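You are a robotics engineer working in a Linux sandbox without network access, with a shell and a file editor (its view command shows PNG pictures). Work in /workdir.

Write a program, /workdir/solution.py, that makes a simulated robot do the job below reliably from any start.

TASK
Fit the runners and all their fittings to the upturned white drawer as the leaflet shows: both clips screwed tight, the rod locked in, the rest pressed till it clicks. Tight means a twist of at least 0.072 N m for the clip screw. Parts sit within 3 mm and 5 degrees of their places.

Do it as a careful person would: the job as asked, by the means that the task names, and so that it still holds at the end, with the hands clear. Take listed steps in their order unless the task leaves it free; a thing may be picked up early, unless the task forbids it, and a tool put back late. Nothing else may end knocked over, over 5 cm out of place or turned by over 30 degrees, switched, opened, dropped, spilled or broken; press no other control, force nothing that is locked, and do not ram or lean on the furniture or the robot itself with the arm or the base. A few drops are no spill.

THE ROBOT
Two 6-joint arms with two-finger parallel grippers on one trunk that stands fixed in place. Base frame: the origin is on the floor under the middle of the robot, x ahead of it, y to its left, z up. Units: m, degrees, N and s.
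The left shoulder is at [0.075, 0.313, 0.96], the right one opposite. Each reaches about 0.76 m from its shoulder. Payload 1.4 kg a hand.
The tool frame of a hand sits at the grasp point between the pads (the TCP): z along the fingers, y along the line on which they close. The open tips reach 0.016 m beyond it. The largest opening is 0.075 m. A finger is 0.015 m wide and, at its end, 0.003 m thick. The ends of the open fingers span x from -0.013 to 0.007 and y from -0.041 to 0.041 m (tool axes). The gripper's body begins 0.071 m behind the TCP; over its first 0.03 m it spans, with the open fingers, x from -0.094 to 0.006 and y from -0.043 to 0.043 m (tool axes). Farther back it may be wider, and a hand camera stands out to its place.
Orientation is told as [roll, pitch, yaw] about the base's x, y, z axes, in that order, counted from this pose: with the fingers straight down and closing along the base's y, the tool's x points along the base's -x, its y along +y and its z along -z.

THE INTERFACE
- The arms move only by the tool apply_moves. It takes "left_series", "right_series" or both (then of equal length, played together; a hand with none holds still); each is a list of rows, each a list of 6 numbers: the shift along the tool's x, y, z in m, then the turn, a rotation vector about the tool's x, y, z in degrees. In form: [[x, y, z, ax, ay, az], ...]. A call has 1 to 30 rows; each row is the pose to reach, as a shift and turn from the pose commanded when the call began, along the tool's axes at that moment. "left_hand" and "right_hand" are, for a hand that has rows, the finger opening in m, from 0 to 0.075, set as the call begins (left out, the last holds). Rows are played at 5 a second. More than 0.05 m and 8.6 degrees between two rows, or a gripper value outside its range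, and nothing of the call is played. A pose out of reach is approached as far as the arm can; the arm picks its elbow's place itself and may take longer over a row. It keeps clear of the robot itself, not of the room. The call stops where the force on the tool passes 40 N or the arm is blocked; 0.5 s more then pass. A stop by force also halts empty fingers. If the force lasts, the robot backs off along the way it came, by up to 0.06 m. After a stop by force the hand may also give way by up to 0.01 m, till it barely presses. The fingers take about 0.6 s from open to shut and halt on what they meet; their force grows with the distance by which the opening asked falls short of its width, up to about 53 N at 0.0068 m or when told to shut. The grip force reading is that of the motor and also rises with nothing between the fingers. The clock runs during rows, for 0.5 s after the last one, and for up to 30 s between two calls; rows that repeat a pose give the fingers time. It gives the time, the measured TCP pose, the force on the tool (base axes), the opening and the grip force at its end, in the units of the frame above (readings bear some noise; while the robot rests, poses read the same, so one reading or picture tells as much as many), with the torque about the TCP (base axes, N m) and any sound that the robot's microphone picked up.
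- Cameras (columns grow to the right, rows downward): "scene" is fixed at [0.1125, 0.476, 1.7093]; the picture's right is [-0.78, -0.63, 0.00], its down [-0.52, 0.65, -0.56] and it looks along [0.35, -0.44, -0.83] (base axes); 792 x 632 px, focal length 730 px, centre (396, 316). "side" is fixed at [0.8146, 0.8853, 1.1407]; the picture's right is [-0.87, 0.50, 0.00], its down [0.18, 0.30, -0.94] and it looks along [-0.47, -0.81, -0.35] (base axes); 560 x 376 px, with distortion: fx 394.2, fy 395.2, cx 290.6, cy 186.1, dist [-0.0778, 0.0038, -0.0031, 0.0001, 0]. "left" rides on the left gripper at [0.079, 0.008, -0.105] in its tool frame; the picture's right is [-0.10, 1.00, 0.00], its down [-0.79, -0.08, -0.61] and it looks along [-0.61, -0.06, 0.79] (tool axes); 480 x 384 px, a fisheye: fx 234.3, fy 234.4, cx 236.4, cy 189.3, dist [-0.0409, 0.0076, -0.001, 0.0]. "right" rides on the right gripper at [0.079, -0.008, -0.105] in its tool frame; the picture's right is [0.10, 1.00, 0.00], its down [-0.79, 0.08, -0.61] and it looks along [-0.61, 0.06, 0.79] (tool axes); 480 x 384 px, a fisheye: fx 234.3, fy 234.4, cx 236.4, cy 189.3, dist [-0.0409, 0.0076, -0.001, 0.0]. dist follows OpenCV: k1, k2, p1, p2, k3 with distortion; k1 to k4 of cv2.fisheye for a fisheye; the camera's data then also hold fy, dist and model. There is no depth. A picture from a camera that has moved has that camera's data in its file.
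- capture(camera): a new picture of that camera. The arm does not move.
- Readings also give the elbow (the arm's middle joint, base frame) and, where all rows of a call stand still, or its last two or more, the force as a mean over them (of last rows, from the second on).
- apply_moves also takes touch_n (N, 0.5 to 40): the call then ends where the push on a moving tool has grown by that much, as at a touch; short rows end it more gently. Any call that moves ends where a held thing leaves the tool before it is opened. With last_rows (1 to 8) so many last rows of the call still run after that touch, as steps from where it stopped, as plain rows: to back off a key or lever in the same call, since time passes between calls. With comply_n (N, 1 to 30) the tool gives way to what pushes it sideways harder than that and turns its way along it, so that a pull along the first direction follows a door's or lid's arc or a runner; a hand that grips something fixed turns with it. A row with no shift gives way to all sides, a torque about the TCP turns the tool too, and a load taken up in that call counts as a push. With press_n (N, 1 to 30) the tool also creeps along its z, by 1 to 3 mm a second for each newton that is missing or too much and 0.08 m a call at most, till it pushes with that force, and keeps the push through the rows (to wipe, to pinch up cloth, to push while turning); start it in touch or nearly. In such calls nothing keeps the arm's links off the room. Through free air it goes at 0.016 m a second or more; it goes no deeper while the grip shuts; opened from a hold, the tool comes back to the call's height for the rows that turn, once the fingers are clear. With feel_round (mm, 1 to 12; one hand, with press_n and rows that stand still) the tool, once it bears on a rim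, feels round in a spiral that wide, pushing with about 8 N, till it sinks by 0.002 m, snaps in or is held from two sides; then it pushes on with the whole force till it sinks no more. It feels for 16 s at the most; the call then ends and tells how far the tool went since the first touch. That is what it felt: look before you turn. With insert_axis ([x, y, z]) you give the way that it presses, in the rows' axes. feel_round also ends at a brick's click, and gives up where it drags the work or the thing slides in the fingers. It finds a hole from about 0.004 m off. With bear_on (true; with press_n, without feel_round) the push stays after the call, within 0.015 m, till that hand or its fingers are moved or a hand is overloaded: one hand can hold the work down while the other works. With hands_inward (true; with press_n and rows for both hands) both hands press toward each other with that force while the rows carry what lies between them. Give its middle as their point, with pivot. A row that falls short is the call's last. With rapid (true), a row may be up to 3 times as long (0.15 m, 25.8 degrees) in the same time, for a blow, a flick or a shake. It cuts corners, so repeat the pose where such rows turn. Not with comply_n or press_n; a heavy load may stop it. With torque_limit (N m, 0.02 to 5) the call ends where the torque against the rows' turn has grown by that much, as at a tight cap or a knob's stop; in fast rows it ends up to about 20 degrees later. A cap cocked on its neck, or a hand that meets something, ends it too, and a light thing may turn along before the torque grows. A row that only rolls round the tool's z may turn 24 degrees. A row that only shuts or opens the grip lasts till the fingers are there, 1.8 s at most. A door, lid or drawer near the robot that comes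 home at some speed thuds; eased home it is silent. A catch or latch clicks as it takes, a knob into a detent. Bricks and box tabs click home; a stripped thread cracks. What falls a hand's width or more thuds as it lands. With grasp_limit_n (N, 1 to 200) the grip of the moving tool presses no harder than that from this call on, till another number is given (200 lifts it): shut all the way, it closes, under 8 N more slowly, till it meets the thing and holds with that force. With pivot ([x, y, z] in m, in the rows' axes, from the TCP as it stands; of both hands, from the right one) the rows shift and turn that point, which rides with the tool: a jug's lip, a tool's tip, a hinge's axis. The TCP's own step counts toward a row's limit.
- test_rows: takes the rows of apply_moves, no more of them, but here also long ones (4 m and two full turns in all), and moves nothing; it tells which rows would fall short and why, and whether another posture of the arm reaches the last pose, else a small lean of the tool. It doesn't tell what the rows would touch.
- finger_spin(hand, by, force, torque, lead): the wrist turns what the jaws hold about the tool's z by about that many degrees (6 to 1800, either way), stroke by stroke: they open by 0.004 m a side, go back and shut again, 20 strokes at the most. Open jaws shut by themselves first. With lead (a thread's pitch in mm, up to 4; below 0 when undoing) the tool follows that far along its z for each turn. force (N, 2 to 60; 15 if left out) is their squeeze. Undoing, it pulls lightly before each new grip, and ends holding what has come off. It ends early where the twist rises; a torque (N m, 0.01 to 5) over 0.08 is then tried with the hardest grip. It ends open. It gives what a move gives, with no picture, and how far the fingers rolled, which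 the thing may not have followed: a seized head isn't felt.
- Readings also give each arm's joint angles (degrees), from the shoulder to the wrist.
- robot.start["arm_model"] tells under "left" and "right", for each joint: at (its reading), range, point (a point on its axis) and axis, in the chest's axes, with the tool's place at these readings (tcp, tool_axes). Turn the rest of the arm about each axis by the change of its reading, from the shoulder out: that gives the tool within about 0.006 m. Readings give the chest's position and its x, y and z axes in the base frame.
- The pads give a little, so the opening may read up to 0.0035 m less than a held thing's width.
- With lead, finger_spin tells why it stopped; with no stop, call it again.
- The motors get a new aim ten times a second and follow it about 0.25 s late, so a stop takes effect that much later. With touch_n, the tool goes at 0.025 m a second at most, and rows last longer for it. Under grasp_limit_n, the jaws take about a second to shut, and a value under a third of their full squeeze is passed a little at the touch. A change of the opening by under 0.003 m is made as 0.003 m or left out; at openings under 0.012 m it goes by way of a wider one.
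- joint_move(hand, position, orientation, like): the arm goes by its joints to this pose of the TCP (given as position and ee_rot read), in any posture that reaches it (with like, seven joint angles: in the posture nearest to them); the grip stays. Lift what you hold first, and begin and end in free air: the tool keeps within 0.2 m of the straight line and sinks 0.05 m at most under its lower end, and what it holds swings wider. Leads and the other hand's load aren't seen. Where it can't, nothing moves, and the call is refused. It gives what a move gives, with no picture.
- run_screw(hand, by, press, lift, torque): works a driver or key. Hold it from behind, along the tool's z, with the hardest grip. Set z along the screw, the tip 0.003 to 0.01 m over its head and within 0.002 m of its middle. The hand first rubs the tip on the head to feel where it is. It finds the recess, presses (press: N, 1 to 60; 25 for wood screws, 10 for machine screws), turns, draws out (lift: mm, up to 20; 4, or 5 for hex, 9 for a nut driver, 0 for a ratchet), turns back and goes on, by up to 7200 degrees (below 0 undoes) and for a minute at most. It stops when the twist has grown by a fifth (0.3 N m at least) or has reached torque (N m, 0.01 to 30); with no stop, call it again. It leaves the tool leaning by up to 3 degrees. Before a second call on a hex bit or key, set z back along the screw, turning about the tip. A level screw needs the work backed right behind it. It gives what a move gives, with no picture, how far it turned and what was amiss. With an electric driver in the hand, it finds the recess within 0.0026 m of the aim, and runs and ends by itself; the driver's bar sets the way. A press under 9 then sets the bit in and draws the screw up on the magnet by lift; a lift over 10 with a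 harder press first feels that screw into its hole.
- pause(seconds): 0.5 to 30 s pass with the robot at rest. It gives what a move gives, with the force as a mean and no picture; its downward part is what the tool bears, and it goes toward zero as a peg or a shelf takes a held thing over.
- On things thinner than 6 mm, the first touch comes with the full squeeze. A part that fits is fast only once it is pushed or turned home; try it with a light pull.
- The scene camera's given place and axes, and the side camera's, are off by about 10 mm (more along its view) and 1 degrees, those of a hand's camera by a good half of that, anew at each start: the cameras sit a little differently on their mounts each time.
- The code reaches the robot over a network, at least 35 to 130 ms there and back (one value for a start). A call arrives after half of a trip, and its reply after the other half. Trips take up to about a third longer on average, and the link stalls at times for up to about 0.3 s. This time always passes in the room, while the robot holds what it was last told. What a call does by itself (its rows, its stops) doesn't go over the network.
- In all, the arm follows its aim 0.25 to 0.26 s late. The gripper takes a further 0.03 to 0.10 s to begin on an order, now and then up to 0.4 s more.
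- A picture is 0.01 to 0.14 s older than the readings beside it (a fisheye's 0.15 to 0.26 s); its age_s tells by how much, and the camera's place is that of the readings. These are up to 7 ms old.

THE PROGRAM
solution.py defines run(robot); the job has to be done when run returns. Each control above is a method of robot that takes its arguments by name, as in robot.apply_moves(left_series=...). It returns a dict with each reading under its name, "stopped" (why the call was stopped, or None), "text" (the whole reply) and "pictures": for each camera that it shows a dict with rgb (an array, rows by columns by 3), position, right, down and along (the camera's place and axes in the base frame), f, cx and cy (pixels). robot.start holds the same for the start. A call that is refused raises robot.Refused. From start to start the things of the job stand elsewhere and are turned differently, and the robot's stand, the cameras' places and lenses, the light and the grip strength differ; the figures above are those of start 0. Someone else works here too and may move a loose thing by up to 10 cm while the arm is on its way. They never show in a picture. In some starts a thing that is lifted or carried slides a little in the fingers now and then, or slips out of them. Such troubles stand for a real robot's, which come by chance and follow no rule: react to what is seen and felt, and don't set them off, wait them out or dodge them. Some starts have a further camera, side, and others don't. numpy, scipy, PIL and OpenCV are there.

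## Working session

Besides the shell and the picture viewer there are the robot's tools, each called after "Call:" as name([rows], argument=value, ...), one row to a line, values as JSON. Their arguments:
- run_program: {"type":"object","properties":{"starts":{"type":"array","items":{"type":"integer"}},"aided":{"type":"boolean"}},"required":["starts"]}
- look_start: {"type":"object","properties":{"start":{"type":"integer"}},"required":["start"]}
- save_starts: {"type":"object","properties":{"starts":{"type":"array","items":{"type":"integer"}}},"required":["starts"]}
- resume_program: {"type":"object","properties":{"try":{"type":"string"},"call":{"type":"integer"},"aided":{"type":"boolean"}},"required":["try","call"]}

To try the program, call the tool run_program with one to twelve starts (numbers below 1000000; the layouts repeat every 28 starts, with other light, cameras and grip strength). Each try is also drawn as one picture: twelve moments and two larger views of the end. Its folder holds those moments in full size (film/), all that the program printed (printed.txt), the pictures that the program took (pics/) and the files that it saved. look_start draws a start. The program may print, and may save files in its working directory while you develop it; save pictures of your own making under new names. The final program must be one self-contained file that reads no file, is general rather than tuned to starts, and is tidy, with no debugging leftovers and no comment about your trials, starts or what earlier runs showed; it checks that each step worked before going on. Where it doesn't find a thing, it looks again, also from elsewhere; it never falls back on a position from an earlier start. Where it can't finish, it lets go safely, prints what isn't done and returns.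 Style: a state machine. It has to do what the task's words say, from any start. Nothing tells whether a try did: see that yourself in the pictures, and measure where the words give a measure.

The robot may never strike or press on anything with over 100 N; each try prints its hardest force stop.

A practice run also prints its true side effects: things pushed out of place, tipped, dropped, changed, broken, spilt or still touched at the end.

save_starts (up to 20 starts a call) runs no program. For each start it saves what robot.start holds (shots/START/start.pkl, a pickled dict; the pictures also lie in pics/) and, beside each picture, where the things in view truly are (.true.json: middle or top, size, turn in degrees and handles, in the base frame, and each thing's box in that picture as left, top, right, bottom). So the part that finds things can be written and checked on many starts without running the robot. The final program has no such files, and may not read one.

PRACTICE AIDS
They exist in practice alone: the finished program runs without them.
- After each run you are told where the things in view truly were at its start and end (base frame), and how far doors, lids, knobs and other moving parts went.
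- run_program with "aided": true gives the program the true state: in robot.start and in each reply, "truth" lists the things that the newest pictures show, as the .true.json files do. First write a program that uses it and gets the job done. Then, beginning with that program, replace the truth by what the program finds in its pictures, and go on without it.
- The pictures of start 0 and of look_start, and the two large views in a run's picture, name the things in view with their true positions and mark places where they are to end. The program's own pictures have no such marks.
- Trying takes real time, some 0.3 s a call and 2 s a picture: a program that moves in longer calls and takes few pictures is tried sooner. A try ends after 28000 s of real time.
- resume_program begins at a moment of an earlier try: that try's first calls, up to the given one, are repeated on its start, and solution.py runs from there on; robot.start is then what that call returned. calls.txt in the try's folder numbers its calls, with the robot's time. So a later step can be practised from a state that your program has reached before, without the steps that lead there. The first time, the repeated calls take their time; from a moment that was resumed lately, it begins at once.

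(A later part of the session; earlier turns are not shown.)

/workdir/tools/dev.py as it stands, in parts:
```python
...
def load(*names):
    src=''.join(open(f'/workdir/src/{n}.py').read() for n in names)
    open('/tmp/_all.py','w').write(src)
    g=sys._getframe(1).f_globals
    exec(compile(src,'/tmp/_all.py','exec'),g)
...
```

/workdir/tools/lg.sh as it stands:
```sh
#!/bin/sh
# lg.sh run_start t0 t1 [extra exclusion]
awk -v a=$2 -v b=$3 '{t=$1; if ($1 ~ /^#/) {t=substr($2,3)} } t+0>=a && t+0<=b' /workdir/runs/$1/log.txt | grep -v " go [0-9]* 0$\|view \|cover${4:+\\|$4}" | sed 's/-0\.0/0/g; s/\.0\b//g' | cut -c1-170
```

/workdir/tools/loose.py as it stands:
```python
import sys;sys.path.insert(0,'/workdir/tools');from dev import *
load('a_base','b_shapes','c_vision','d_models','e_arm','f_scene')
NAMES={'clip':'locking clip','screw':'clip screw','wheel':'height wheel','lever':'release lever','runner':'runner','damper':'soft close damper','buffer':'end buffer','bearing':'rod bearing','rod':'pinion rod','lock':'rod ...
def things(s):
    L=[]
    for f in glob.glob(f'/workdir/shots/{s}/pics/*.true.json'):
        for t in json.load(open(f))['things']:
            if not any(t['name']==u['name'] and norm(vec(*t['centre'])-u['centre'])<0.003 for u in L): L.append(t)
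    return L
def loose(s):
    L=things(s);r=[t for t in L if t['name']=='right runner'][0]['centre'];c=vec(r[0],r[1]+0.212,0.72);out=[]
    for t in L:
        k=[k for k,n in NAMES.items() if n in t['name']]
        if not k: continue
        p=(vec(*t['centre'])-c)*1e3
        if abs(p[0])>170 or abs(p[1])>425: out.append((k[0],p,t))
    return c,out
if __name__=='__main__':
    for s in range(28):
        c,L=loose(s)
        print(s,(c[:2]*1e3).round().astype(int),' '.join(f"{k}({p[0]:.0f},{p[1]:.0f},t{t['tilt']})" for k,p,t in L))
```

```bash
cd /workdir && python - <<'E'
import pickle,numpy as np
for s in range(30):
    d=pickle.load(open(f'shots/{s}/start.pkl','rb'))
    print(s,d['left_position'],d['left_ee_rot'],d['right_position'],d['right_ee_rot'])
E
sh tools/lg.sh 031_start361 1400 1560 | head -60
```

```text
0 [0.2344, 0.493, 0.9938] [0.6, -0.1, 0.7] [0.2859, -0.4288, 0.9927] [-0.4, 0.5, -0.5]
1 [0.2705, 0.4499, 0.9921] [-0.1, 1.2, 0.5] [0.2523, -0.4737, 0.9934] [0.0, 0.4, -0.6]
2 [0.2405, 0.4887, 0.9952] [0.8, 0.0, 0.7] [0.2785, -0.4333, 0.9922] [-0.3, 1.1, -0.7]
3 [0.2878, 0.4204, 0.995] [0.0, 1.0, 0.5] [0.2743, -0.1885, 1.0184] [0.6, 0.4, 0.2]
4 [0.2613, 0.0793, 0.9963] [0.2, -0.4, -0.8] [0.2906, -0.16, 0.9955] [0.6, 0.3, 0.6]
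5 [0.2311, 0.496, 0.9927] [0.4, 0.1, 0.7] [0.264, -0.0623, 0.9956] [0.0, 0.0, 0.8]
6 [0.253, 0.4765, 1.025] [0.7, -0.4, 0.6] [0.2696, -0.4467, 0.9931] [-0.1, 1.0, -0.6]
7 [0.2685, 0.4571, 0.9931] [0.0, 0.5, 0.5] [0.2569, -0.4677, 0.9936] [-0.4, 0.1, -0.7]
8 [0.2526, 0.4752, 0.9916] [0.3, 0.5, 0.5] [0.2728, -0.4523, 0.9933] [-0.3, 0.5, -0.7]
9 [0.3107, 0.2449, 0.9956] [0.2, 0.0, -0.3] [0.268, -0.029, 0.9959] [0.4, 0.5, 0.9]
10 [0.3038, 0.1335, 0.9955] [-0.5, 0.2, -0.8] [0.3009, -0.1396, 0.9963] [0.6, 0.2, 0.7]
11 [0.3194, 0.2295, 0.9953] [-0.5, 0.1, -0.5] [0.2689, -0.0226, 0.9964] [0.3, 0.4, 0.9]
12 [0.2842, 0.4351, 0.9923] [0.5, 0.1, 0.6] [0.2407, -0.4932, 0.9935] [-0.3, 0.2, -0.8]
13 [0.2829, 0.4279, 0.9938] [0.2, 0.9, 0.5] [0.2339, -0.4896, 1.0264] [-0.6, 0.2, -0.7]
14 [0.3191, 0.2791, 0.9956] [0.4, -0.2, -0.3] [0.2677, -0.0376, 0.9956] [0.4, 0.5, 0.8]
15 [0.3293, 0.2205, 0.9956] [0.2, -0.1, -0.2] [0.3098, -0.1168, 0.9961] [0.5, 0.3, 0.7]
16 [0.269, 0.0509, 0.9968] [0.1, -0.7, -0.9] [0.3202, -0.2296, 0.9954] [0.4, 0.1, 0.4]
17 [0.2847, 0.4327, 0.9934] [0.5, 0.3, 0.7] [0.283, -0.177, 0.9953] [0.6, 0.2, 0.4]
18 [0.241, 0.4891, 0.9927] [0.6, 0.3, 0.5] [0.2838, -0.4361, 1.0203] [-0.4, 0.1, -0.6]
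19 [0.3182, 0.2354, 0.9951] [0.4, -0.2, -0.4] [0.2992, -0.3988, 0.9941] [-0.2, 0.9, -0.6]
20 [0.2803, 0.1777, 0.9956] [-0.5, 0.2, -0.6] [0.2625, -0.0667, 0.9957] [0.4, 0.4, 0.8]
21 [0.2675, 0.4557, 0.9911] [0.4, 0.2, 0.5] [0.3052, -0.136, 0.9971] [-0.2, -0.6, 0.6]
22 [0.2604, 0.0831, 0.9964] [0.2, -0.4, -0.8] [0.2925, -0.1581, 0.9954] [0.5, 0.2, 0.6]
23 [0.2345, 0.4936, 1.0198] [0.1, 0.0, 0.6] [0.2839, -0.4268, 0.9927] [-0.3, 1.0, -0.6]
24 [0.2338, 0.4917, 1.0312] [1.1, -0.4, 0.5] [0.2561, -0.0911, 0.9954] [0.1, -0.1, 0.7]
25 [0.2308, 0.5014, 0.9954] [0.9, -0.2, 0.6] [0.2662, -0.0484, 1.0159] [0.4, 0.4, 0.8]
26 [0.2344, 0.4948, 1.0225] [0.6, 0.2, 0.7] [0.2849, -0.4265, 0.9923] [-0.2, 0.7, -0.6]
27 [0.2865, 0.1716, 0.9959] [0.3, -0.2, -0.7] [0.2816, -0.4317, 0.9925] [-0.3, 0.7, -0.5]
28 [0.2363, 0.4956, 0.9918] [0.0, 0.2, 0.7] [0.2677, -0.0406, 0.9961] [0.5, 0.3, 0.6]
29 [0.2705, 0.4481, 0.991] [0.2, 0.7, 0.4] [0.2518, -0.4736, 0.9937] [0.1, 0.5, -0.6]
 1401 held 0.62 0.62 227 [0 0 0 0 0 0] tilt 2/1 ERR[0.1 0.5 -0.8]
 1407 dab [0 0 0] [-2.2 -0.8 5.5 0 0.4 0.3] TRUE([2.6 -115.3 107] -88 0)
 1414 dab [0.7 0.3 0] [0 -1.2 1 0.3 -0.2 -0.1] TRUE([3.7 -114.4 102] -88 1)
 1417 push 16 [-0.7 -1.2 -0.3 0.1 0 -0.2] [-2.5 -0.9 13.6] () TRUE([4.7 -114.4 102] -88 1)
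   #656 t=1420 apply_moves {'heard': 'snap'}
 1420 push 22 [-1 -0.7 -2.2 0.1 0 -0.1] [-5.5 -3.2 17.7] (snap) TRUE([4.7 -114.4 101] -88 0)
 1427 check 0.63 [0 -0.2 -0.2 0 0.3 -0.1] (snap) TRUE([4.7 -114.4 101] -88 0)
 1427 == left runner slot 0 #660 [0 212 33.8] tilt 0
 1427 take L 0.2/0.5 w26 o40 lean20c cz0 tip [2.3 0 17.5] c [0 1 0] 
 1434 hover 0.41 1 [0 0.1 0 0 0.3 -0.1] tilt 0/0 ERR[-0.5 0.1 -0.3]
 1440 reach 1 [-3.3 1.2 -1.5] [-0.2 1.3 0] [2.1 5.7 -2.3 2.3 -0.7 -0.8]
 1442 shut 0.0253 0.026 52.1
 1442 held 0.45 0.45 215 [-0.2 0 0.1 -0.2 -0.3 0.1] tilt 0/0 ERR[-0.3 0.8 -0.2]
 1444 leave (True lean20c cz0 [5 114 85] tilt 0)
   #669 t=1447 apply_moves {'stopped': 'stopped in row 8 (left hand): the held thing left the tool; the commanded pose is now the measured one', 'stopped in row 8 (left h
 1447 TROUBLE insert Trouble() (insert hover)
 1454 anchor [-0.4 -1.9 0.1 -0.4 0 -0.3]
 1456 anchor [-2.6 -0.1 -1.1 0.1 0.1 -0.2]
 1458 anchor [0.5 -0.2 1.2 0.1 -0.2 0]
 1458 == left runner lost 2 #674 [0 212.1 33.7] tilt 0
 1469 sighting ((left runner 0.61)) 0.05 tilt 150/111 ERR[4.8 -1.2 -7.3]
 1475 sighting ((left runner 0.56)) 0 tilt 23/111 ERR[0.8 -5.5 2.5]
 1483 sighting ((left runner 0.58)) 0.01 tilt 89/111 ERR[0.8 -5.4 -2.7]
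 1483 spot [28.8 173.6 25] -0.2 left runner
 1483 == left runner loose 3 #684 [-16 171.2 35.3] tilt 89
 1483 take L 3.1/34.6 w21 o35 lean25c cz-0.3 tip [-2.2 0.5 15] c [0 0.3 -1] ROUGH
 1483 go 5 2
 1490 hover 0.24 0.87 [0.5 0.3 0.6 0.6 -1.7 0.3] tilt 90/111 ERR[1.3 -5.1 -2.3]
 1499 reach 2 [-1.6 3.3 0.3] [0.4 1.1 -0.5] [2.2 4.9 -1.5 2.4 -0.7 -0.3]
 1501 shut 0.0219 0.02117 52.2
 1501 held 0.18 0.18 183 [0.1 0.1 -0.1 0.1 -0.6 0] tilt 90/109 ERR[1.2 -6.7 -2.7]
 1503 leave (False lean24c cz-0.3 [-24.4 239.6 31] tilt 90)
 1503 go 3 1.553
 1506 held 0.16 0.42 179 [-0.2 0 -8.1 0 2.2 -0.6] tilt 91/107 ERR[-3.2 -3.2 5.4]
 1517 laid [-29.2 231.4 42.5] TRUE([-26.7 233 31] -126 90)
 1525 sighting ((left runner 0.41)) 0.05 tilt 90/90 ERR[-6.4 -1.8 -0.8]
 1530 sighting ((left runner 0.55)) 0.11 tilt 90/90 ERR[-4.6 2.3 -0.1]
 1536 sighting ((left runner 0.57)) 0.08 tilt 90/90 ERR[-3.9 2 -0.2]
 1536 == left runner loose 4 #706 [-30.6 235 30.8] tilt 90
 1536 take L 2.7/34.2 w22 o36 lean10f cz0.1 tip [-29.5 8.8 12.9] c [0 -0.1 1] ROUGH
 1545 hover 0.12 0.94 [0.5 0.6 0.1 -0.7 0.8 0] tilt 91/90 ERR[-3.4 2.6 -0.3]
 1552 reach 1 [-0.5 2.6 0.9] [0.6 0.4 0.2] [2.3 4.1 -0.7 2.1 -0.8 -0.1]
 1554 shut 0.0219 0.02221 51.7
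 1554 held 0.19 0.19 134 [0.1 -0.1 -0.5 0.2 -1.4 0.6] tilt 92/87 ERR[-4.7 1.9 -1]
 1556 leave (False lean9f cz0.1 [-30 218.9 31] tilt 90)
 1559 held 0.18 0.18 137 [0.1 0.1 -0.2 0.3 -0.2 0.4] tilt 90/85 ERR[-4.4 -0.1 -0.7]
```

```bash
cd /workdir && cat src/d_models.py src/i_find.py
```

```text
# ---------------------------------------------------------------- the job's things, in mm
# The board frame has its origin on the table under the middle of the board, with x away from the robot.
# A part's frame has its origin on the face that bears when the part is home, with z up and x as the board's.

TABLE_HEIGHT = 0.72
BOARD_TOP, FLOOR_TOP = 18, 85
HANDLE_Y = 395 * MM
CLIP_AT, RUNNER_AT = vec(-88, 72, FLOOR_TOP), vec(5, 114, FLOOR_TOP)
CLIP_TOP, RUNNER_TOP = CLIP_AT + vec(0, 0, 12), RUNNER_AT + vec(0, 0, 22)
CLIP_PEGS, RUNNER_PEGS = [(-4, -17), (-18, 18)], [(-85, 4), (75, 4)]


def clip_solids(side):
    return [box('black', -11, 26, -26, 26, 0, 12), box('black', -26, -11, -9, 26, 0, 12),
            round_hole('deep', -12, 0, 2.4, 12), round_hole('deep', 12, 12, 3.1, 12),
            slot_hole('deep', 14, -14, 14.8, 5.7, 12)] + [peg('black', x, y, 2.8, -6, 0, sides=12) for x, y in CLIP_PEGS]


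def screw_solids(side):
    return [lathe('steel', 0, 0, [(4.5, 0), (4.5, 3), (3.6, 4)], sides=16), peg('steel', 0, 0, 2, -18, 0, sides=12)]


def wheel_solids(side):
    return [peg('grey', 0, 0, 10.8, 0, 9.8), peg('grey', 0, 0, 2.8, -7, 0, sides=12)]


def lever_solids(side):
    return [soft_box('red', -21, 21, -7, 7, 0, 9.7, 1.2), soft_box('red', 13, 21, -7, 7, 6, 17.6, 1.2),
            box('red', -6, 8, -2.5, 2.5, -7, 0)]


def runner_solids(side):
    holes = [round_hole('deep', -100, 0, 3.2, 21.8), slot_hole('deep', 0, 0, 30.8, 5.8, 21.8),
             slot_hole('deep', 94, 0, 14.6, 5.8, 21.8)]
    lugs = [box('steel', x - 15, x + 15, 11, 13, 21.8, 37.5) for x in (-59, 59)]
    return [box('steel', -117, 117, -13, 13, 0, 21.8)] + holes + lugs \
        + [peg('steel', x, y, 2.8, -6, 0, sides=12) for x, y in RUNNER_PEGS]


def damper_solids(side):
    return [soft_box('blue', -26, 26, -8, 8, 0, 15.7, 1.5), box('blue', -21, 9, -2.5, 2.5, -6, 0),
            peg('steel', 0, 8, 1.7, -42, -26, 0, 10), box('ivory', -47, -42, -4.8, 4.8, 2.5, 13.5)]


def buffer_solids(side):
    return [lathe('black', 0, 0, [(7.8, 0), (7.8, 11), (7, 13), (5, 14)]), peg('black', 0, 0, 2.8, -7, 0, sides=12)]


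def bearing_solids(side):
    paint = 'ivory' if side > 0 else 'black'
    return [box(paint, -13.8, -4.6, -10.8, 10.8, 0, 21.6), box(paint, 4.6, 13.8, -10.8, 10.8, 0, 21.6),
            box(paint, -4.6, 4.6, -10.8, 10.8, 0, 7.5), box(paint, -7, 7, -2.5, 2.5, -6, 0)]


def rod_solids(side):
    return [peg('steel', 0, 0, 4.1, -124, 124, 0, 12)] + [peg('grey', 0, 0, 9.6, x - 4, x + 4, 0, 16) for x in (-97, 97)]


def lock_solids(side):
    return [soft_box('orange', -14, 14, -11, 11, 0, 8.6, 1), box('orange', -4, 4, -10, 10, -5, 0)]


class Kind:
    """A kind of part, as it lies on the left side: its places, what it goes into, how deep, how high it is let go,
    its weight and the push that it takes."""

    def __init__(self, name, solids, slot, seat, host, depth, folds, stands=0, weight=0.0, push=24):
        self.name, self.solids, self.slot, self.seat, self.weight, self.push = name, solids, slot, seat, weight, push
        self.host, self.depth, self.folds, self.stands = host, depth * MM, folds, stands * MM


ROUND = 0
KINDS = {k.name: k for k in (
    Kind('clip', clip_solids, vec(-115, 285, BOARD_TOP), CLIP_AT, 'drawer', 6, 1, push=10),
    Kind('screw', screw_solids, vec(-135, 345, BOARD_TOP + 8), CLIP_TOP + vec(-12, 0, 0), 'clip', 18, ROUND, 5, push=3),
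    Kind('wheel', wheel_solids, vec(-80, 345, BOARD_TOP), CLIP_TOP + vec(12, 12, 0), 'clip', 7, ROUND),
    Kind('lever', lever_solids, vec(-31, 285, BOARD_TOP), CLIP_TOP + vec(13, -14, 0), 'clip', 7, 1),
    Kind('runner', runner_solids, vec(0, 212, BOARD_TOP), RUNNER_AT, 'drawer', 6, 1, weight=1.3, push=28),
    Kind('damper', damper_solids, vec(76, 275, BOARD_TOP), RUNNER_TOP + vec(6, 0, 0), 'runner', 6, 1),
    Kind('buffer', buffer_solids, vec(-25, 345, BOARD_TOP), RUNNER_TOP + vec(-100, 0, 0), 'runner', 7, ROUND),
    Kind('bearing', bearing_solids, vec(40, 330, BOARD_TOP), RUNNER_TOP + vec(94, 0, 0), 'runner', 6, 2),
    Kind('rod', rod_solids, vec(0, 395, 36), RUNNER_TOP * vec(1, 0, 1) + vec(94, 0, 12), 'bearing', 14, 2, weight=0.8, push=6),
    Kind('lock', lock_solids, vec(105, 330, BOARD_TOP), RUNNER_TOP + vec(94, 0, 22), 'bearing', 5, 2))}


def both_sides(solids):
    return solids + mirrored(solids, -1)


def table_solids():
    return [box('table', -195.5, 520, -605, 590, -30, 0)]


def board_solids():
    top = BOARD_TOP
    stops = [box('block', 96, 137.5, 140.5, 152.5, top, 29.5), box('block', -132, -102, 155.7, 167.7, top, 29.5),
             box('block', -145.5, -133.7, 130, 167.7, top, 29.5)]
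    slots = [slot_hole('pit', 105, 330, 8.6, 20, top), slot_hole('pit', -30, 285, 14.8, 5.8, top),
             slot_hole('pit', 70, 275, 30.8, 5.8, top), slot_hole('pit', 40, 330, 14.8, 5.8, top),
             round_hole('pit', -80, 345, 3.1, top), round_hole('pit', -25, 345, 3.1, top), round_hole('pit', -135, 345, 2.3, top)]
    slots += [round_hole('pit', x - 115, y + 285, 3.1, top) for x, y in CLIP_PEGS]
    slots += [round_hole('pit', x, y + 212, 3.1, top) for x, y in RUNNER_PEGS]
    cradle = [box('block', x - 5, x + 5, 395 + a, 395 + b, top, 37.5) for x in (-60, 60) for a, b in ((4.6, 10), (-10, -4.6))]
    return [box('board', -175, 175, -430, 430, 0, top)] + both_sides(stops + slots) + cradle


def driver_solids():
    y, z = -395, 33
    rails = [box('block', -105, 100, y + a, y + a + 5, BOARD_TOP, 25) for a in (-23, 18)]
    return rails + [peg('yellow', y, z, 15, -108, -92, 0, 12), lathe('black', y, z, [(17, -92), (17, -55), (13, -25)], 0, 12),
                    peg('yellow', y, z, 13, -25, -2, 0, 12), peg('steel', y, z, 3, -2, 100, 0, 8)]


def drawer_solids():
    holes = [round_hole('bore', *(CLIP_AT[:2] + at), 3.1, FLOOR_TOP) for at in CLIP_PEGS]
    holes += [round_hole('bore', *(RUNNER_AT[:2] + at), 3.1, FLOOR_TOP) for at in RUNNER_PEGS]
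    half = [box('white', -115, 125, 127.8, 140, BOARD_TOP, 98), round_hole('bore', -100, 72, 2.3, FLOOR_TOP)] + holes
    return [box('white', -115, 125, -127.8, 127.8, BOARD_TOP, FLOOR_TOP), box('white', 112.6, 125, -96.2, 96.2, FLOOR_TOP, 98),
            box('walnut', -132.8, -114.9, -154.8, 154.8, BOARD_TOP, 110)] + both_sides(half)


# ---------------------------------------------------------------- the gripper, in mm and in its tool frame

FINGER = [(9.6, 6.8, -3.9, 0, 0, 2.5, 3.4), (8.2, 6.5, -5.4, 0, 0, 3.1, 3.8), (-4.3, 6.7, -16.5, 0.6, 0, 5.2, 5.7),
          (-17.3, 6.9, -28.9, 1.5, 0.9, 7.5, 8.2), (-33.7, 7.1, -43.1, 2.7, 1.8, 14.1, 14.9),
          (-46.7, 7, -58, 3.4, 3.4, 19.7, 20.6), (-55.9, 7.6, -80.4, 5.6, 4.9, 22.8, 24.5), (-67.6, 8.2, -92, 7.5, 6, 24.6, 24.6)]
LONG_FINGER = FINGER[:-1] + [(-74.4, 4, -73, 7.5, 8.9, 25.4, 22.3)]
TIP, WIDEST = 10.9 * MM, 0.075


def finger_solids(profile, x0, x1):
    """A finger whose pad lies in the plane y = 0, and its slide."""
    rings = [[[near, a, z], [far, b, z], [near, c, z], [far, d, z]] for z, near, far, a, b, c, d in profile]
    return [('hand', np.array(upper + lower, float)) for upper, lower in zip(rings, rings[1:])] + [box('hand', x0, x1, -35, 20, -77, -69.5)]


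def palm_solids():
    return [box('hand', -84, 0, -36.9, 36.9, -91.3, -75.9), peg('hand', -44, 0, 28.8, -165, -91.5, sides=12)]


class Gripper:
    """The bodies of a hand and the place where its camera is meant to sit."""

    def __init__(self, hand):
        self.side = side = SIGN[hand]
        self.fingers = [Shape(mirrored(finger_solids(LONG_FINGER, -33.4, 7.7), side), 2),
                        Shape(mirrored(finger_solids(FINGER, -93.7, -46.3), -side), 2)]
        self.palm = Shape(palm_solids(), 3)
        along = unit(vec(-0.6085, -0.06 * side, 0.7914))
        right = unit(np.cross(along, EZ))
        self.camera = pose(np.c_[right, np.cross(along, right), along], (0.0798, 0.0078 * side, -0.11))

    def bodies(self, opening, T=np.eye(4)):
        half = self.side * opening / 2
        return [Body(self.fingers[0], T @ pose(None, (0, half, 0))), Body(self.fingers[1], T @ pose(None, (0, -half, 0))),
                Body(self.palm, T)]


# ---------------------------------------------------------------- finding parts

WOOD, NEUTRAL, RED, ORANGE, BLUE = range(5)
WOODEN = ('table', 'board', 'block', 'walnut', 'pit')
FAMILY = np.array([WOOD if name in WOODEN else {'red': RED, 'orange': ORANGE, 'blue': BLUE}.get(name, NEUTRAL) for name in PAINTS])
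TINTS = {'board': (0, 0, 0), 'table': (-0.2, -0.26, -0.26), 'white': (0.17, 0.3, 0.54)}
LIGHTNESS = {'black': -1.25, 'steel': -0.3, 'grey': -0.4, 'ivory': 0.05}


def main_paint(part):
    return part.shape.solids[0].paint


def colours_of(view, scene, bodies):
    """Each pixel's colour family and lightness, judged against the wood and the drawer in the same picture."""
    if view.colours is None:
        logs = np.log(cv2.GaussianBlur(view.rgb, (0, 0), 0.7) + 3)
        y, x = np.mgrid[4:view.height:8, 4:view.width:8].reshape(2, -1)
        rays = view.rays(np.c_[x, y])
        depth, _, _, paint, _ = cast(view.T[:3, 3], rays, bodies)
        paint[~view.inside(np.c_[x, y]) | ~scene.in_range(view.T[:3, 3] + rays * np.minimum(depth, 9)[:, None])] = 0
        known = [logs[y, x][paint == PAINT[name]] - tint for name, tint in TINTS.items()]
        known = np.vstack(known) if sum(map(len, known)) > 10 else np.log(COLOURS[[PAINT['board']]])
        logs -= np.median(known - known[:, 1:2], 0) + np.median(known[:, 1])
        red, blue = logs[..., 0] - logs[..., 1], logs[..., 2] - logs[..., 1]
        cool, light = blue - red, logs[..., 1]
        rules = [(red > 0.26) & (blue < -0.55 * red) & (cool < np.interp(light, (-1.8, -0.8), (-1.3, -0.55))), (red > 0.5), cool > 0.75,
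                 cool > np.interp(light, (-1.9, -1.5, -1.15, -0.5), (-0.25, -0.12, 0.02, 0.16))]
        view.colours = np.select(rules, [ORANGE, RED, BLUE, NEUTRAL], WOOD).astype(np.uint8), light
    return view.colours


class Patch:
    """The pixels of a view round a place: what is known to lie there, and where something else shows."""

    def __init__(self, view, scene, part=None, centre=None, radius=None):
        bodies = scene.landmarks(part) + scene.surroundings(part) + view.riders()
        family, light = colours_of(view, scene, bodies)
        self.view, self.eye = view, view.T[:3, 3]
        low, high = vec(0, 0), vec(view.width, view.height)
        if centre is not None:
            middle, reach = view.project(centre)[0], 1.15 * view.focal[0] * radius / max(norm(centre - self.eye), 0.05) + 3
            low, high = np.clip(middle - reach, low, high - 4), np.clip(middle + reach, low + 4, high)
        window = np.s_[int(low[1]):int(high[1]), int(low[0]):int(high[0])]
        y, x = np.mgrid[window]
        self.size, self.pixels = x.shape, np.c_[x.ravel(), y.ravel()].astype(float)
        self.rays = view.rays(self.pixels)
        self.depth, _, _, paint, normal = cast(self.eye, self.rays, bodies)
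        self.behind = self.eye + self.rays * np.minimum(self.depth, 9)[:, None]
        fair = view.inside(self.pixels) & scene.in_range(self.behind) & self._shrunk(self.depth > 0.095, 4)
        wood = self._shrunk(fair & (FAMILY[paint] == WOOD) & (paint > 0))
        white = self._shrunk(fair & (paint == PAINT['white']) & (normal[:, 2] > 0.9))
        self.rgb, self.light, shows = view.rgb[window], light[window].ravel(), family[window].ravel()
        shade = cv2.morphologyEx(light, cv2.MORPH_CLOSE, np.ones((45, 45)))[window].ravel()
        dark = self.light < np.maximum(shade, (np.median(self.light[white]) if white.any() else 0) - 0.4) - 0.45
        self.plain = wood | white
        self.shows = np.where(wood | white & ((shows != NEUTRAL) | dark), shows, WOOD)
        self.shows[white & (shows == WOOD) & dark] = NEUTRAL
        self.family = shows

    def _shrunk(self, mask, by=2):
        return cv2.erode(mask.reshape(self.size).astype(np.uint8), disk(by)).ravel() > 0

    def blobs(self, family):
        """The connected areas of one colour family, as lists of pixel numbers."""
        mask = cv2.morphologyEx((self.shows == family).reshape(self.size).astype(np.uint8), cv2.MORPH_OPEN, disk(0.9))
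        count, labels = cv2.connectedComponents(cv2.dilate(mask, disk(1.4)))
        labels = (labels * mask).ravel()
        at = np.flatnonzero(labels)
        return [at[labels[at] == k] for k in range(1, count)]

    def filled(self, mask):
        """The mask with those pixels of its blurred rim that are more like its inside than like what lies round it."""
        def mean(where):
            weight = where.reshape(self.size).astype(np.float32)
            share = cv2.GaussianBlur(weight, (0, 0), 2.0)[..., None] + 1e-6
            return cv2.GaussianBlur(self.rgb * weight[..., None], (0, 0), 2.0) / share

        rim = ~self._shrunk(~mask, 2)
        inside, outside = (((self.rgb - mean(where)) ** 2).sum(2).ravel() for where in (mask, ~rim))
        return mask | rim & self.plain & (inside < outside)

    def drawn(self, body):
        """The pixels in which the body would show, and the colour family of each."""
        depth, _, _, paint, _ = cast(self.eye, self.rays, [body])
        return depth < self.depth + 0.001, FAMILY[paint]

    def cover(self, body):
        """How many of the body's pixels lie before a plain background, and how many of those have its colours."""
        drawn, family = self.drawn(body)
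        drawn &= self.plain
        return vec(drawn.sum(), (self.shows == family)[drawn].sum())


class Spot:
    """A place where a picture shows something that isn't accounted for."""

    def __init__(self, patch, pixels, family):
        behind = patch.behind[pixels]
        ray = unit(patch.rays[pixels].mean(0))
        self.ground = float(np.percentile(behind[:, 2], 30))
        far = (self.ground + 0.007 - patch.eye[2]) / min(ray[2], -0.05)
        self.place, self.family, self.far = patch.eye + far * ray, family, far
        self.area = len(pixels) * (far / patch.view.focal[0]) ** 2
        self.light = float(np.median(patch.light[pixels]))
        self.girth = math.sqrt(np.linalg.eigvalsh(np.cov(patch.pixels[pixels].T))[0] + 0.1) * 4 * far / patch.view.focal[0]

    def unlike(self, part):
        """How badly the spot's size and shade suit the part."""
        paint = main_paint(part)
        if FAMILY[paint] != self.family:
            return math.inf
        size = math.log(self.area / (0.22 * ConvexHull(part.hull).area))
        shade = self.light - LIGHTNESS.get(list(PAINTS)[paint], self.light)
        return (size / (1.1 if size < 0 else 0.5)) ** 2 + (shade / 0.55) ** 2 + self.far / 0.25


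def spots_in(view, scene, part=None):
    patch = Patch(view, scene, part)
    spots = [Spot(patch, pixels, family) for family in (NEUTRAL, RED, ORANGE, BLUE) for pixels in patch.blobs(family) if len(pixels) > 14]
    return [s for s in spots if s.area > 25 * MM * MM and s.girth > 0.0045 and s.far < 0.42]


def even_turns(step):
    """Downward directions spread evenly over the sphere."""
    n = int(41253 / step ** 2)
    z, a = 1 - (2 * np.arange(n) + 1) / n, np.arange(n) * math.pi * (3 - math.sqrt(5))
    return np.c_[np.sqrt(1 - z * z) * np.cos(a), np.sqrt(1 - z * z) * np.sin(a), z]


def orientations(part):
    """Orientations to try for a loose part, each with the number of its rest, or -1 if it leans."""
    if part.axis is None:
        downs = even_turns(13)
    else:
        downs = np.array([turn(EY, a) @ part.axis for a in range(0, 181, 6)])
    yaws = lambda step: np.array([turn(EZ, a) for a in range(0, 360, step)])
    flat = np.vstack([yaws(4) @ facing(down) for down, _ in part.rests])
    others = np.vstack([yaws(12) @ facing(down) for down in downs])
    return np.vstack([flat, others]), np.r_[np.repeat(np.arange(len(part.rests)), 90), np.full(len(others), -1)]


class Sighting:
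    """The pose of a part near a place, from its outline and edges in some views."""

    def __init__(self, part, views, scene, space, place):
        self.part, self.views, self.space = part, views, space
        self.fixed = scene.landmarks(part) + scene.surroundings(part)
        self.patches = [Patch(v, scene, part, place, 1.5 * part.shape.radius + 0.012) for v in views]
        self.masks = [self._mask(patch, place) for patch in self.patches]
        self.score, self.lead, self.T = 0.0, 0.0, None
        if max(mask.sum() for mask in self.masks) < 20:
            return
        self.ranked = sorted((self.polished(*guess) for guess in self._guesses()), key=lambda found: -found[0])
        self.score, self.T = self.ranked[0][:2]
        self.lead = self.score - max([s for s, T, *_ in self.ranked if part.apart(T, self.T) > 0.004], default=0.0)
        self.light = np.clip(np.median(np.concatenate([patch.light[mask] for patch, mask in zip(self.patches, self.masks)])), -1.5, 0.1)
        self.score -= np.interp(abs(self.light - LIGHTNESS.get(list(PAINTS)[main_paint(part)], self.light)), (0.55, 0.95), (0, 0.3))

    def _mask(self, patch, place):
        mask, way = np.zeros(len(patch.pixels), bool), unit(place - patch.eye)
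        blobs = patch.blobs(FAMILY[main_paint(self.part)])
        misses = [np.linalg.norm(patch.rays[b] - way, axis=1).min() * norm(place - patch.eye) for b in blobs]
        near = [(len(b) / (1 + (miss / 0.006) ** 2), i) for i, (b, miss) in enumerate(zip(blobs, misses)) if miss < 0.02]
        if near:
            first = blobs[max(near)[1]]
            for b in blobs:
                spread = np.linalg.norm(patch.rays[b] - patch.rays[first].mean(0), axis=1).max() * norm(place - patch.eye)
                mask[b] = b is first or (spread < self.part.shape.radius and len(b) > 8)
            mask = patch.filled(mask)
            patch.shows[mask] = FAMILY[main_paint(self.part)]
        return mask

    def _tangents(self):
        """Planes through the cameras that touch the outline, and whether the part surely ends there."""
        normals, offsets, sure, grounds = [], [], [], []
        for patch, mask in zip(self.patches, self.masks):
            if mask.sum() < 20:
                continue
            px, ground = patch.pixels[mask], np.percentile(patch.behind[mask, 2], 20)
            hidden = (~patch.plain | (patch.behind[:, 2] > ground + 0.003)) & ~mask
            hidden = cv2.dilate(hidden.reshape(patch.size).astype(np.uint8), disk(2)).ravel()[mask] > 0
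            grounds.append(ground)
            for a in np.arange(16) * math.pi / 8:
                u = vec(math.cos(a), math.sin(a))
                i = (px @ u).argmax()
                edge = px[i] + 0.5 * u
                rays = patch.view.rays(np.array([edge, edge + vec(-u[1], u[0])]))
                normals.append(unit(np.cross(rays[1], rays[0])))
                offsets.append(normals[-1] @ patch.eye)
                sure.append(not hidden[i])
        return np.array(normals), np.array(offsets), np.array(sure), min(grounds)

    def _guesses(self):
        part, family = self.part, FAMILY[main_paint(self.part)]
        N, D, sure, ground = self._tangents()
        V = np.vstack([s.V for s in part.shape.solids if FAMILY[s.paint] == family])
        V = V[ConvexHull(V).vertices].astype(np.float32)
        R, rests = orientations(part)
        reach = np.vstack([((N @ some).astype(np.float32) @ V.T).max(2) for some in np.array_split(R, 1 + len(R) // 500)])
        A, b = np.vstack([N, EZ]), np.c_[D - reach, ground - (R[:, 2] @ part.hull.T).min(1)]
        weight = np.r_[np.where(sure, 1, 0.02), 6.0]
        p = b * weight @ A @ np.linalg.inv(A.T @ (A * weight[:, None]))
        miss = (p @ A.T - b) / MM
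        miss[:, :-1] = np.where(sure, miss[:, :-1], np.minimum(miss[:, :-1], 0))
        cost = np.log1p((miss / 0.8) ** 2).mean(1)
        corners = part.hull[::1 + len(part.hull) // 24] @ R.transpose(0, 2, 1) + p[:, None]
        cost += 0.5 * (corners[..., 2] < self.space.height(corners) - 0.003).mean(1)
        guesses = []
        for wanted, more in [(rests == k, 1) for k, rest in enumerate(part.rests) if rest[1] > 9] + [(rests >= 0, 4), (rests < 0, 6)]:
            count = len(guesses) + more
            for i in np.flatnonzero(wanted)[np.argsort(cost[wanted])][:400]:
                T = pose(R[i], p[i])
                if len(guesses) < count and all(angle(part.nearest(T, G)[:3, :3].T @ G[:3, :3]) > 22 for G, _ in guesses):
                    guesses.append((T, part.rests[rests[i]][1] if rests[i] >= 0 else 0))
        return guesses

    def polished(self, T, steadiness):
        """A guess moved on to the pictures' edges, with its score; steadiness is the tilt that its rest survives, if it has one."""
        part, flat = self.part, steadiness > 0
        prior = stiffness((0.0015, 0.0015, 0.0004), (1.5, 1.5, 8)) if flat else stiffness((0.0015, 0.0015, 0.001), 8)
        body = part.body(T)
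        fit = Fit(self.views, [body], self.fixed, body.centre(), prior, None, (4, 2.5, 1.5), 150)
        T = fit.M @ T
        both = either = 0
        for patch, mask in zip(self.patches, self.masks):
            drawn, family = patch.drawn(part.body(T))
            drawn &= patch.plain
            both += (drawn & (patch.shows == family)).sum()
            either += (drawn | mask).sum()
        overlap = both / max(either, 1)
        corners = apply(T, part.hull)
        lowest = (corners[:, 2] - self.space.height(corners)).min()
        leans = self.space.height(corners, 2).max() > corners[:, 2].min() + 0.005
        unlikely = np.interp(steadiness, (5, 15), (0.06, 0)) if flat else 0.045 if leans else 0.1
        return 0.6 * overlap + 0.4 * fit.score - unlikely - 0.02 * min(max(abs(lowest) / MM - 1.5, 0), 2), T, overlap, fit.score, flat
```

```bash
cd /workdir && grep -h " END " runs/031_*/log.txt; grep -c "left the tool" runs/031_*/log.txt; grep -h -B3 "left the tool" runs/031_*/log.txt | grep "leave\|left the" | cut -c1-100; python tools/loose.py; python tools/brief.py runs/031_start361 runs/031_start369
```

```text
 1654 END sim 1654 calls 721 real 2029 cpu 54 rss 319 apply_moves 1833 capture 140
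 1944 END sim 1944 calls 861 real 2284 cpu 58 rss 317 apply_moves 2074 capture 149
 1762 END sim 1762 calls 765 real 2011 cpu 52 rss 353 apply_moves 1826 capture 132
 3787 END sim 3787 calls 1785 real 3933 cpu 231 rss 426 apply_moves 3255 capture 444
 2444 END sim 2444 calls 1191 real 2657 cpu 116 rss 301 apply_moves 2310 capture 226
 1970 END sim 1970 calls 902 real 2217 cpu 72 rss 301 apply_moves 1981 capture 161
 2812 END sim 2812 calls 1385 real 3145 cpu 181 rss 389 apply_moves 2614 capture 343
 3137 END sim 3137 calls 1496 real 3574 cpu 182 rss 333 apply_moves 3099 capture 288
 2137 END sim 2137 calls 997 real 2489 cpu 92 rss 364 apply_moves 2206 capture 184
runs/031_start340/log.txt:0
runs/031_start345/log.txt:0
runs/031_start352/log.txt:0
runs/031_start355/log.txt:0
runs/031_start361/log.txt:1
runs/031_start364/log.txt:0
runs/031_start366/log.txt:0
runs/031_start369/log.txt:0
runs/031_start371/log.txt:0
runs/031_start386/log.txt:0
 1444 leave (True lean20c cz-0.0 [5.0 114.0 85.0] tilt 0)
   #669 t=1447 apply_moves {'stopped': 'stopped in row 8 (left hand): the held thing left the tool; 
0 [503  55] lever(197,185,t90) buffer(188,348,t91) bearing(198,95,t90) buffer(193,-338,t91)
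1 [503 -65] lever(189,196,t90) wheel(50,446,t90) buffer(-187,274,t91) lever(184,-308,t90) buffer(187,-152,t91)
2 [453 -15] lever(-23,452,t90) buffer(-107,447,t91) bearing(76,451,t90) lock(198,344,t0) wheel(8,-453,t90) buffer(186,-95,t91)
3 [ 503 -115] clip(181,160,t36) wheel(-67,439,t38) buffer(189,337,t91) bearing(67,442,t113) buffer(-89,-445,t180) damper(189,-389,t90)
4 [ 353 -115] buffer(65,444,t91) bearing(191,232,t90) buffer(-146,-445,t145)
5 [453  35] wheel(216,375,t180) buffer(-79,444,t91) damper(192,298,t90) wheel(-184,-367,t42) buffer(187,-383,t91)
6 [503 -15] buffer(-136,441,t91) bearing(-190,409,t90) wheel(188,-174,t0) buffer(207,-308,t91)
7 [553 -65] wheel(-185,402,t38) bearing(195,182,t90) buffer(-186,-264,t91)
8 [553 -15] wheel(-50,442,t38) buffer(26,444,t50) lock(192,259,t25) wheel(-185,-362,t38) buffer(-129,-443,t91)
9 [353  35] lever(197,256,t167) wheel(-165,440,t38) buffer(185,290,t91) wheel(-75,-438,t60) buffer(-53,-447,t91)
10 [453 -65] lock(43,444,t8) wheel(-188,-144,t90) buffer(-65,-445,t91)
11 [453  85] wheel(204,358,t180) buffer(-190,201,t91) bearing(-106,442,t113) lock(183,211,t51) buffer(192,-377,t180)
12 [ 503 -115] wheel(-183,246,t48) buffer(-184,435,t91) lock(189,276,t43) wheel(-145,-443,t0) buffer(-187,-362,t91)
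13 [503 -65] damper(189,73,t90) bearing(-13,442,t113) lock(195,333,t0) lever(-78,-446,t90)
14 [353  85] screw(-185,330,t82) lever(189,285,t90) wheel(-183,383,t53) buffer(-47,461,t91) buffer(186,-278,t91)
15 [353 -15] wheel(-75,446,t90) runner(208,367,t90) buffer(21,-442,t91)
16 [ 403 -115] wheel(-143,443,t90) buffer(32,457,t91) wheel(216,-275,t180) buffer(-193,-359,t91)
17 [ 453 -115] buffer(-165,446,t180) lever(189,-281,t167) wheel(199,-181,t90) buffer(-187,-360,t91)
18 [503  35] wheel(-158,472,t180) buffer(189,389,t91) damper(191,306,t90) lever(196,-367,t90) wheel(10,-439,t46)
19 [453  85] buffer(-25,443,t91) bearing(-66,450,t90) lock(190,363,t0) buffer(24,-443,t91)
20 [353 -15] clip(181,-305,t34) screw(39,486,t82) lever(-39,448,t90) buffer(61,448,t91) bearing(193,192,t90)
21 [553 -65] wheel(-157,438,t59) buffer(186,193,t91) bearing(-19,449,t90) lever(-137,-440,t90) wheel(-184,-385,t90)
22 [403 -65] wheel(35,445,t90) buffer(-187,322,t91) bearing(194,66,t90) wheel(-185,-267,t38) buffer(-187,-307,t91)
23 [503  35] lever(192,327,t90) buffer(-30,444,t91) wheel(185,-243,t38) buffer(-188,-115,t91)
24 [503  35] buffer(-75,458,t91) bearing(61,455,t90) lever(-191,-352,t90) buffer(-187,-386,t145) damper(193,-243,t90)
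25 [453  35] buffer(-78,441,t91) bearing(86,452,t90) wheel(-184,-332,t44)
26 [503  35] wheel(-89,438,t47) buffer(193,312,t91) bearing(45,449,t90) wheel(-183,-371,t48) buffer(206,-279,t91)
27 [403  35] bearing(-163,445,t90) lever(-16,-441,t90) wheel(190,-220,t90) buffer(-190,-257,t91)
# runs/031_start361
   93 +48  left clip:  Stg...pc
  141 +41  right clip:  Stg.pc
  182 +352 right screw:  Stg.c =sxTs22T
  534 +346 left screw:  Stg..c =s23T
  880 +35  left lever:  Stg.Pc
  915 +37  left wheel:  Stg.Pc
  952 +44  right lever:  Stg.Pc
  996 +51  right wheel:  LtD ?
 1047 +17  left buffer:  ?
 1064 +216 right bearing:  ?
 1280 +12  left bearing:  ?
 1292 +84  right wheel:  Ltg_ Ltg.Pc
 1376 +51  right runner:  Stg..pPc
 1427 +852 left runner:  Stg! ? LRg_ LRg_ LRg_ LRg_ LRg_ LRg_ LRg_ LRg_ LRg_ LRg_ LRg_ LRg_ LRg_ LRg_ LRg_ LRg_ LRg_ LRg_#
 2279 +71  right damper:  St Stg..Pc
 2350 +50  right buffer:  Stg...Pc
 2400 +798 right bearing:  ? ? ? ? ?#
 3198 +589 rod:  Stg.28_D
# runs/031_start369
  120 +48  left clip:  Stg..pc
  168 +47  right clip:  Stg..pc
  215 +283 right screw:  Stg.c =s20xT
  498 +366 left screw:  Stg.c =s18xTs5T
  864 +35  left lever:  Stg.Pc
  899 +126 left wheel:  Ltg_ Ltg.p4.ppPc
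 1025 +39  right lever:  Stg.Pc
 1064 +60  right wheel:  LtD ?
 1124 +19  left damper:  ?
 1143 +13  left buffer:  ?
 1156 +169 right buffer:  ?
 1325 +111 right wheel:  Ltg_ Ltg.5Pc
 1436 +41  right runner:  Stg.pPc
 1477 +49  left runner:  Stg..pPc
 1526 +130 left damper:  Ltg_ Ltg_ Ltg.Pc
 1656 +50  left buffer:  Ltg..Pc
 1706 +39  right damper:  Stg.Pc
 1745 +670 right buffer:  ? ? LN ? LN ? LN ? LN ? ?#
 2415 +131 right bearing:  LRg_ Ltg.6pPc
 2546 +45  left bearing:  Stg.pPc
 2591 +41  rod:  Stg.pc
 2632 +40  right lock:  Stg.Pc
 2672 +140 left lock:  Stg.PcDD
```

```bash
cd /workdir && sh tools/lg.sh 031_start361 996 1292 "pull\|reach" | head -60; grep "missing" runs/031_start361/log.txt; sh tools/lg.sh 031_start361 0 95 | grep -v sighting
```

```text
  996 check 0.84 [0.2 0.3 -0.5 0 0.4 0.2] (snap) TRUE([-76 -58 103] -90 0)
  996 == right wheel loose 0 #441 [-183.7 -332.7 8.4] tilt 40
  996 take R 4.4/5.8 w22 o36 lean0f cz0 tip [-1.7 0 5.2] c [0 1 0] 
  996 drag right 0.03 lean20f cz0 [-76.7 -395 30.1]
 1033 moved [1.6 31 -4.1] (TRUE [1.8 30.6 -4.8]) corr [-0.7 -4.4 0 0 0 -0.1]
 1033 == right wheel lost 0 #464 [-183.7 -332.7 8.4] tilt 40
 1042 sighting ((right wheel 0.66)) 0.01 tilt 41/38 ERR[0.7 -0.7 0.1]
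 1047 sighting ((right wheel 0.69)) 0.06 tilt 40/38 ERR[0.4 -0.8 0.1]
 1047 spot [-212.5 -320.3 7] -1.2 right wheel
 1047 == left buffer lost 0 #472 [-78.2 440.6 7.6] tilt 90
 1064 sighting ((left buffer 0.84)) 0.26 tilt 91/91 ERR[-0.2 -0.7 -0.6]
 1064 spot [-77.9 449.7 7] -1.2 left buffer
 1064 == right bearing lost 0 #479 [188.8 -257.3 15.4] tilt 112
 1078 sighting ((right bearing 0.14)) 0.02 tilt 89/90 ERR[-3.1 -54.1 8]
 1078 spot [194.1 -266.6 7] -0.8 None
 1087 sighting ((right bearing 0.14)) 0 tilt 110/90 ERR[-5.6 -46.3 11.6]
 1087 spot [194.1 -266.6 7] -0.8 None
 1094 sighting ((right bearing -0.2)) 0.02 tilt 178/90 ERR[-14.9 -106.2 2]
 1094 spot [194.5 -373 7] 3.4 None
 1105 sighting ((right bearing 0.41)) 0.01 tilt 90/90 ERR[-0.6 -13.1 0.8]
 1109 sighting ((right bearing 0.3)) 0.03 tilt 90
 1132 sighting ((right bearing 0.03)) 0 tilt 91/90 ERR[-18.8 -22.5 5.3]
 1132 spot [193.8 -284.2 7] -0.3 None
 1140 sighting ((right bearing 0.04)) 0.03 tilt 40
 1140 spot [194.8 -306.5 7] 2 None
 1148 sighting ((right bearing -0.18)) 0.01 tilt 36
 1148 spot [192 -404 7] 4.1 None
 1158 sighting ((right bearing 0)) 0 False
 1158 spot [-201 -477.3 7] 4.8 None
 1193 sighting ((right bearing 0.06)) 0.04 tilt 41/90 ERR[-1.9 -42.7 7.3]
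 1193 spot [193.1 -259.7 7] -0.4 None
 1204 sighting ((right bearing 0.07)) 0.02 tilt 41
 1204 spot [-107 -44 92] 1.1 None
 1214 sighting ((right bearing 08)) 0.01 tilt 36
 1214 spot [190.4 -438.1 7] 3 None
 1270 sighting ((right bearing 0.23)) 0.02 tilt 180/90 ERR[1.1 -1.9 2.8]
 1270 spot [90.9 454.2 7] 0.9 None
 1280 sighting ((right bearing 0.03)) 0.01 tilt 36
 1280 spot [-107.2 -40.2 92] 1.3 None
 1280 == left bearing lost 0 #591 [85.8 452.7 10.4] tilt 90
 1292 sighting ((left bearing 0.86)) 0.09 tilt 90/90 ERR[-0.8 0.3 -0.1]
 1292 spot [85.7 450.4 7] -1.1 left bearing
 1292 == right wheel loose 1 #597 [-212.5 -320.4 8.1] tilt 40
 1292 take R 1.8/3.2 w22 o36 lean19f cz-0.3 tip [-1.7 0 5.2] c [0 1 0] 
   21 missing (right wheel right bearing)
   70 missing (left buffer left bearing)
    0 board [445.6 7.5 720]
   21 missing (right wheel right bearing)
   36 spot [-184.3 -331.2 7] -2.8 right wheel
   46 spot [192.7 -255.3 7] -2.7 right bearing
   70 missing (left buffer left bearing)
   80 spot [-77.4 442 7] -5 left buffer
   88 spot [88.1 451.4 7] -4.8 left bearing
   93 == left clip slot 0 #44 [-115 285 21] tilt 0
   93 take L -0.1/0.2 w52 o66 lean0f cz0 tip [-3.2 0 2.1] c [0 1 0] 
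```

```bash
cd /workdir && sh tools/lg.sh 031_start369 0 120 | grep -v sighting; sh tools/lg.sh 031_start369 1060 1330 "pull\|reach" | head -50;  sh tools/lg.sh 031_start369 1745 2420 "pull\|reach" | head -40
```

```text
    0 board [439.3 38.1 720]
   19 missing (right wheel right buffer right bearing)
   32 spot [-183.6 -364.7 7] -4.8 right wheel
   48 spot [193.7 -235.4 7] -2.5 right bearing
   58 spot [186.2 -381.5 7] -1 right buffer
   80 missing (left wheel left damper left buffer)
   92 spot [-79.3 444.7 7] -5 left buffer
  100 spot [196.9 289.4 7] -1 left damper
  109 spot [185.6 321.9 7] -0.9 None
  116 spot [215.7 374.7 7] -0.8 left wheel
  120 == left clip slot 0 #58 [-115 285 21] tilt 0
  120 take L -0.1/0.2 w52 o66 lean0f cz0 tip [-3.2 0 2.1] c [0 1 0] 
 1064 check 0.78 [0 0.2 -0.6 0 0.5 -1.1] (snap) TRUE([-76 -57 103] -90 0)
 1064 == right wheel loose 0 #475 [-183.9 -366.5 8.2] tilt 42
 1064 take R 7.9/14.7 w22 o27 lean8f cz0 tip [0.9 0 5.5] c [0 1 0] 
 1064 drag right 0.03 lean25f cz0 [-76.1 -395 30]
 1114 moved [6.4 37.9 -7.3] (TRUE [2.8 36.9 -5.8]) corr [1.7 -7.9 0 0 0 -0.4]
 1114 == right wheel lost 0 #506 [-183.9 -366.5 8.2] tilt 42
 1124 sighting ((right wheel 0.76)) 0.07 tilt 40/38 ERR[-0.2 1 -0.1]
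 1124 spot [-220.7 -351.1 7] -0.9 right wheel
 1124 == left damper lost 0 #512 [191.7 298.5 8.3] tilt 90
 1137 sighting ((left damper 0.75)) 0.04 tilt 90/90 ERR[-0.4 1 -0.1]
 1143 sighting ((left damper 0.77)) 0.08 tilt 89/90 ERR[-0.2 0.7 -0.6]
 1143 spot [192.5 287.4 7] -1.2 left damper
 1143 == left buffer lost 0 #521 [-78.4 443.9 7.5] tilt 90
 1156 sighting ((left buffer 0.83)) 0.13 tilt 90/91 ERR[0.2 0.7 -1]
 1156 spot [-79.4 455.6 7] -1.2 left buffer
 1156 == right buffer lost 0 #527 [187 -383.7 7.6] tilt 89
 1173 sighting ((right buffer 0.2)) 0 tilt 180
 1173 spot [191.3 -251.8 7] 2.1 None
 1182 sighting ((right buffer 0.31)) 0.02 tilt 140/91 ERR[-17.2 117.8 1]
 1190 sighting ((right buffer 0.28)) 0 tilt 180
 1190 spot [191.3 -251.8 7] 2.1 None
 1198 sighting ((right buffer 0)) 0 False
 1224 sighting ((right bearing 0.72) (right buffer 0.27)) 0.12 tilt 90/90 ERR[-0.7 0.1 -0.1]
 1224 spot [189 -239.4 7] -2.4 right bearing
 1256 sighting ((right buffer 0)) 0 False
 1256 spot [-52.4 -64.4 92] 0.8 None
 1264 sighting ((right buffer 0.09)) 0.08 tilt 90
 1264 spot [-51.3 50.3 92] 1.2 None
 1316 sighting ((right buffer -0.25)) 0 tilt 90
 1316 spot [72.9 148.1 25] -0.3 None
 1325 sighting ((right buffer 0)) 0 False
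 1325 spot [-105.6 -39 92] 0.4 None
 1325 == right wheel loose 1 #620 [-220.4 -351 7.9] tilt 40
 1325 take R 0.4/7.3 w22 o36 lean23f cz-0.2 tip [-2.9 0 2.1] c [0 1 0] 
 1745 check 0.63 [0 -0.3 -0.7 0.1 0.9 -0.7] (snap) 
 1745 == right buffer lost 4 #810 [187 -383.7 7.6] tilt 89
 1798 sighting ((right buffer 0.16)) 0.04 tilt 90
 1798 spot [-105.6 -45.2 92] -0.1 None
 1856 sighting ((right buffer 0)) 0 False
 1856 spot [37.7 150.3 25] -0.6 None
 1865 sighting ((right buffer 0)) 0 False
 1865 spot [-107.4 -44.3 92] -0.5 None
 1874 sighting ((right buffer 0)) 0 False
 1874 spot [96 146.8 25] 0.1 None
 1883 sighting ((right buffer 0)) 0 False
 1883 spot [-186.6 423.6 7] 4.5 None
 1883 == right buffer lost 8 #885 [187 -383.7 7.6] tilt 89
 1938 sighting ((right buffer 0.55)) 0.03 tilt 180
 1945 spot [-105.2 -43.4 92] 0.4 right buffer
 1945 == right buffer loose 9 #921 [-116.6 -61.2 95.5] tilt 180
 1945 take NONE
 1945 == right buffer lost 10 #921 [-116.6 -61.2 95.5] tilt 180
 1960 sighting ((right buffer 0.2)) 0.01 tilt 22
 1960 spot [-106.5 -54.3 92] 1.3 None
 1967 sighting ((right buffer 0.13)) 0.01 tilt 108
 1967 spot [-106.9 -132.1 105] 4.1 None
 1976 sighting ((right buffer 04)) 0.01 tilt 112/0 ERR[34 -67.3 -15.9]
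 1976 spot [-54.8 47.5 92] 4.3 None
 1987 sighting ((right buffer 0.21)) 0.08 tilt 112
 1987 spot [-106.5 -54.3 92] 1.3 None
 1994 sighting ((right buffer 0)) 0 False
 1994 spot [-106.9 -132.1 105] 4.1 None
 2003 sighting ((right buffer 06)) 0.05 tilt 90/0 ERR[32 -68.1 -18.2]
 2003 spot [-54.8 47.5 92] 4.3 None
 2011 sighting ((right buffer 0)) 0 False
 2057 sighting ((right buffer 0.57)) 0.07 tilt 90
 2064 spot [-105.5 -43.6 92] 0.5 right buffer
 2064 == right buffer loose 11 #987 [-111.7 -67.4 92.8] tilt 90
 2064 take NONE
 2064 == right buffer lost 12 #987 [-111.7 -67.4 92.8] tilt 90
 2078 sighting ((right buffer 0.39)) 0.01 tilt 112
 2083 sighting ((right buffer 0.39)) 0.01 tilt 112
 2083 spot [-107 -48.9 92] -0.5 None
 2096 sighting ((right buffer 0.21)) 0.02 tilt 90
```

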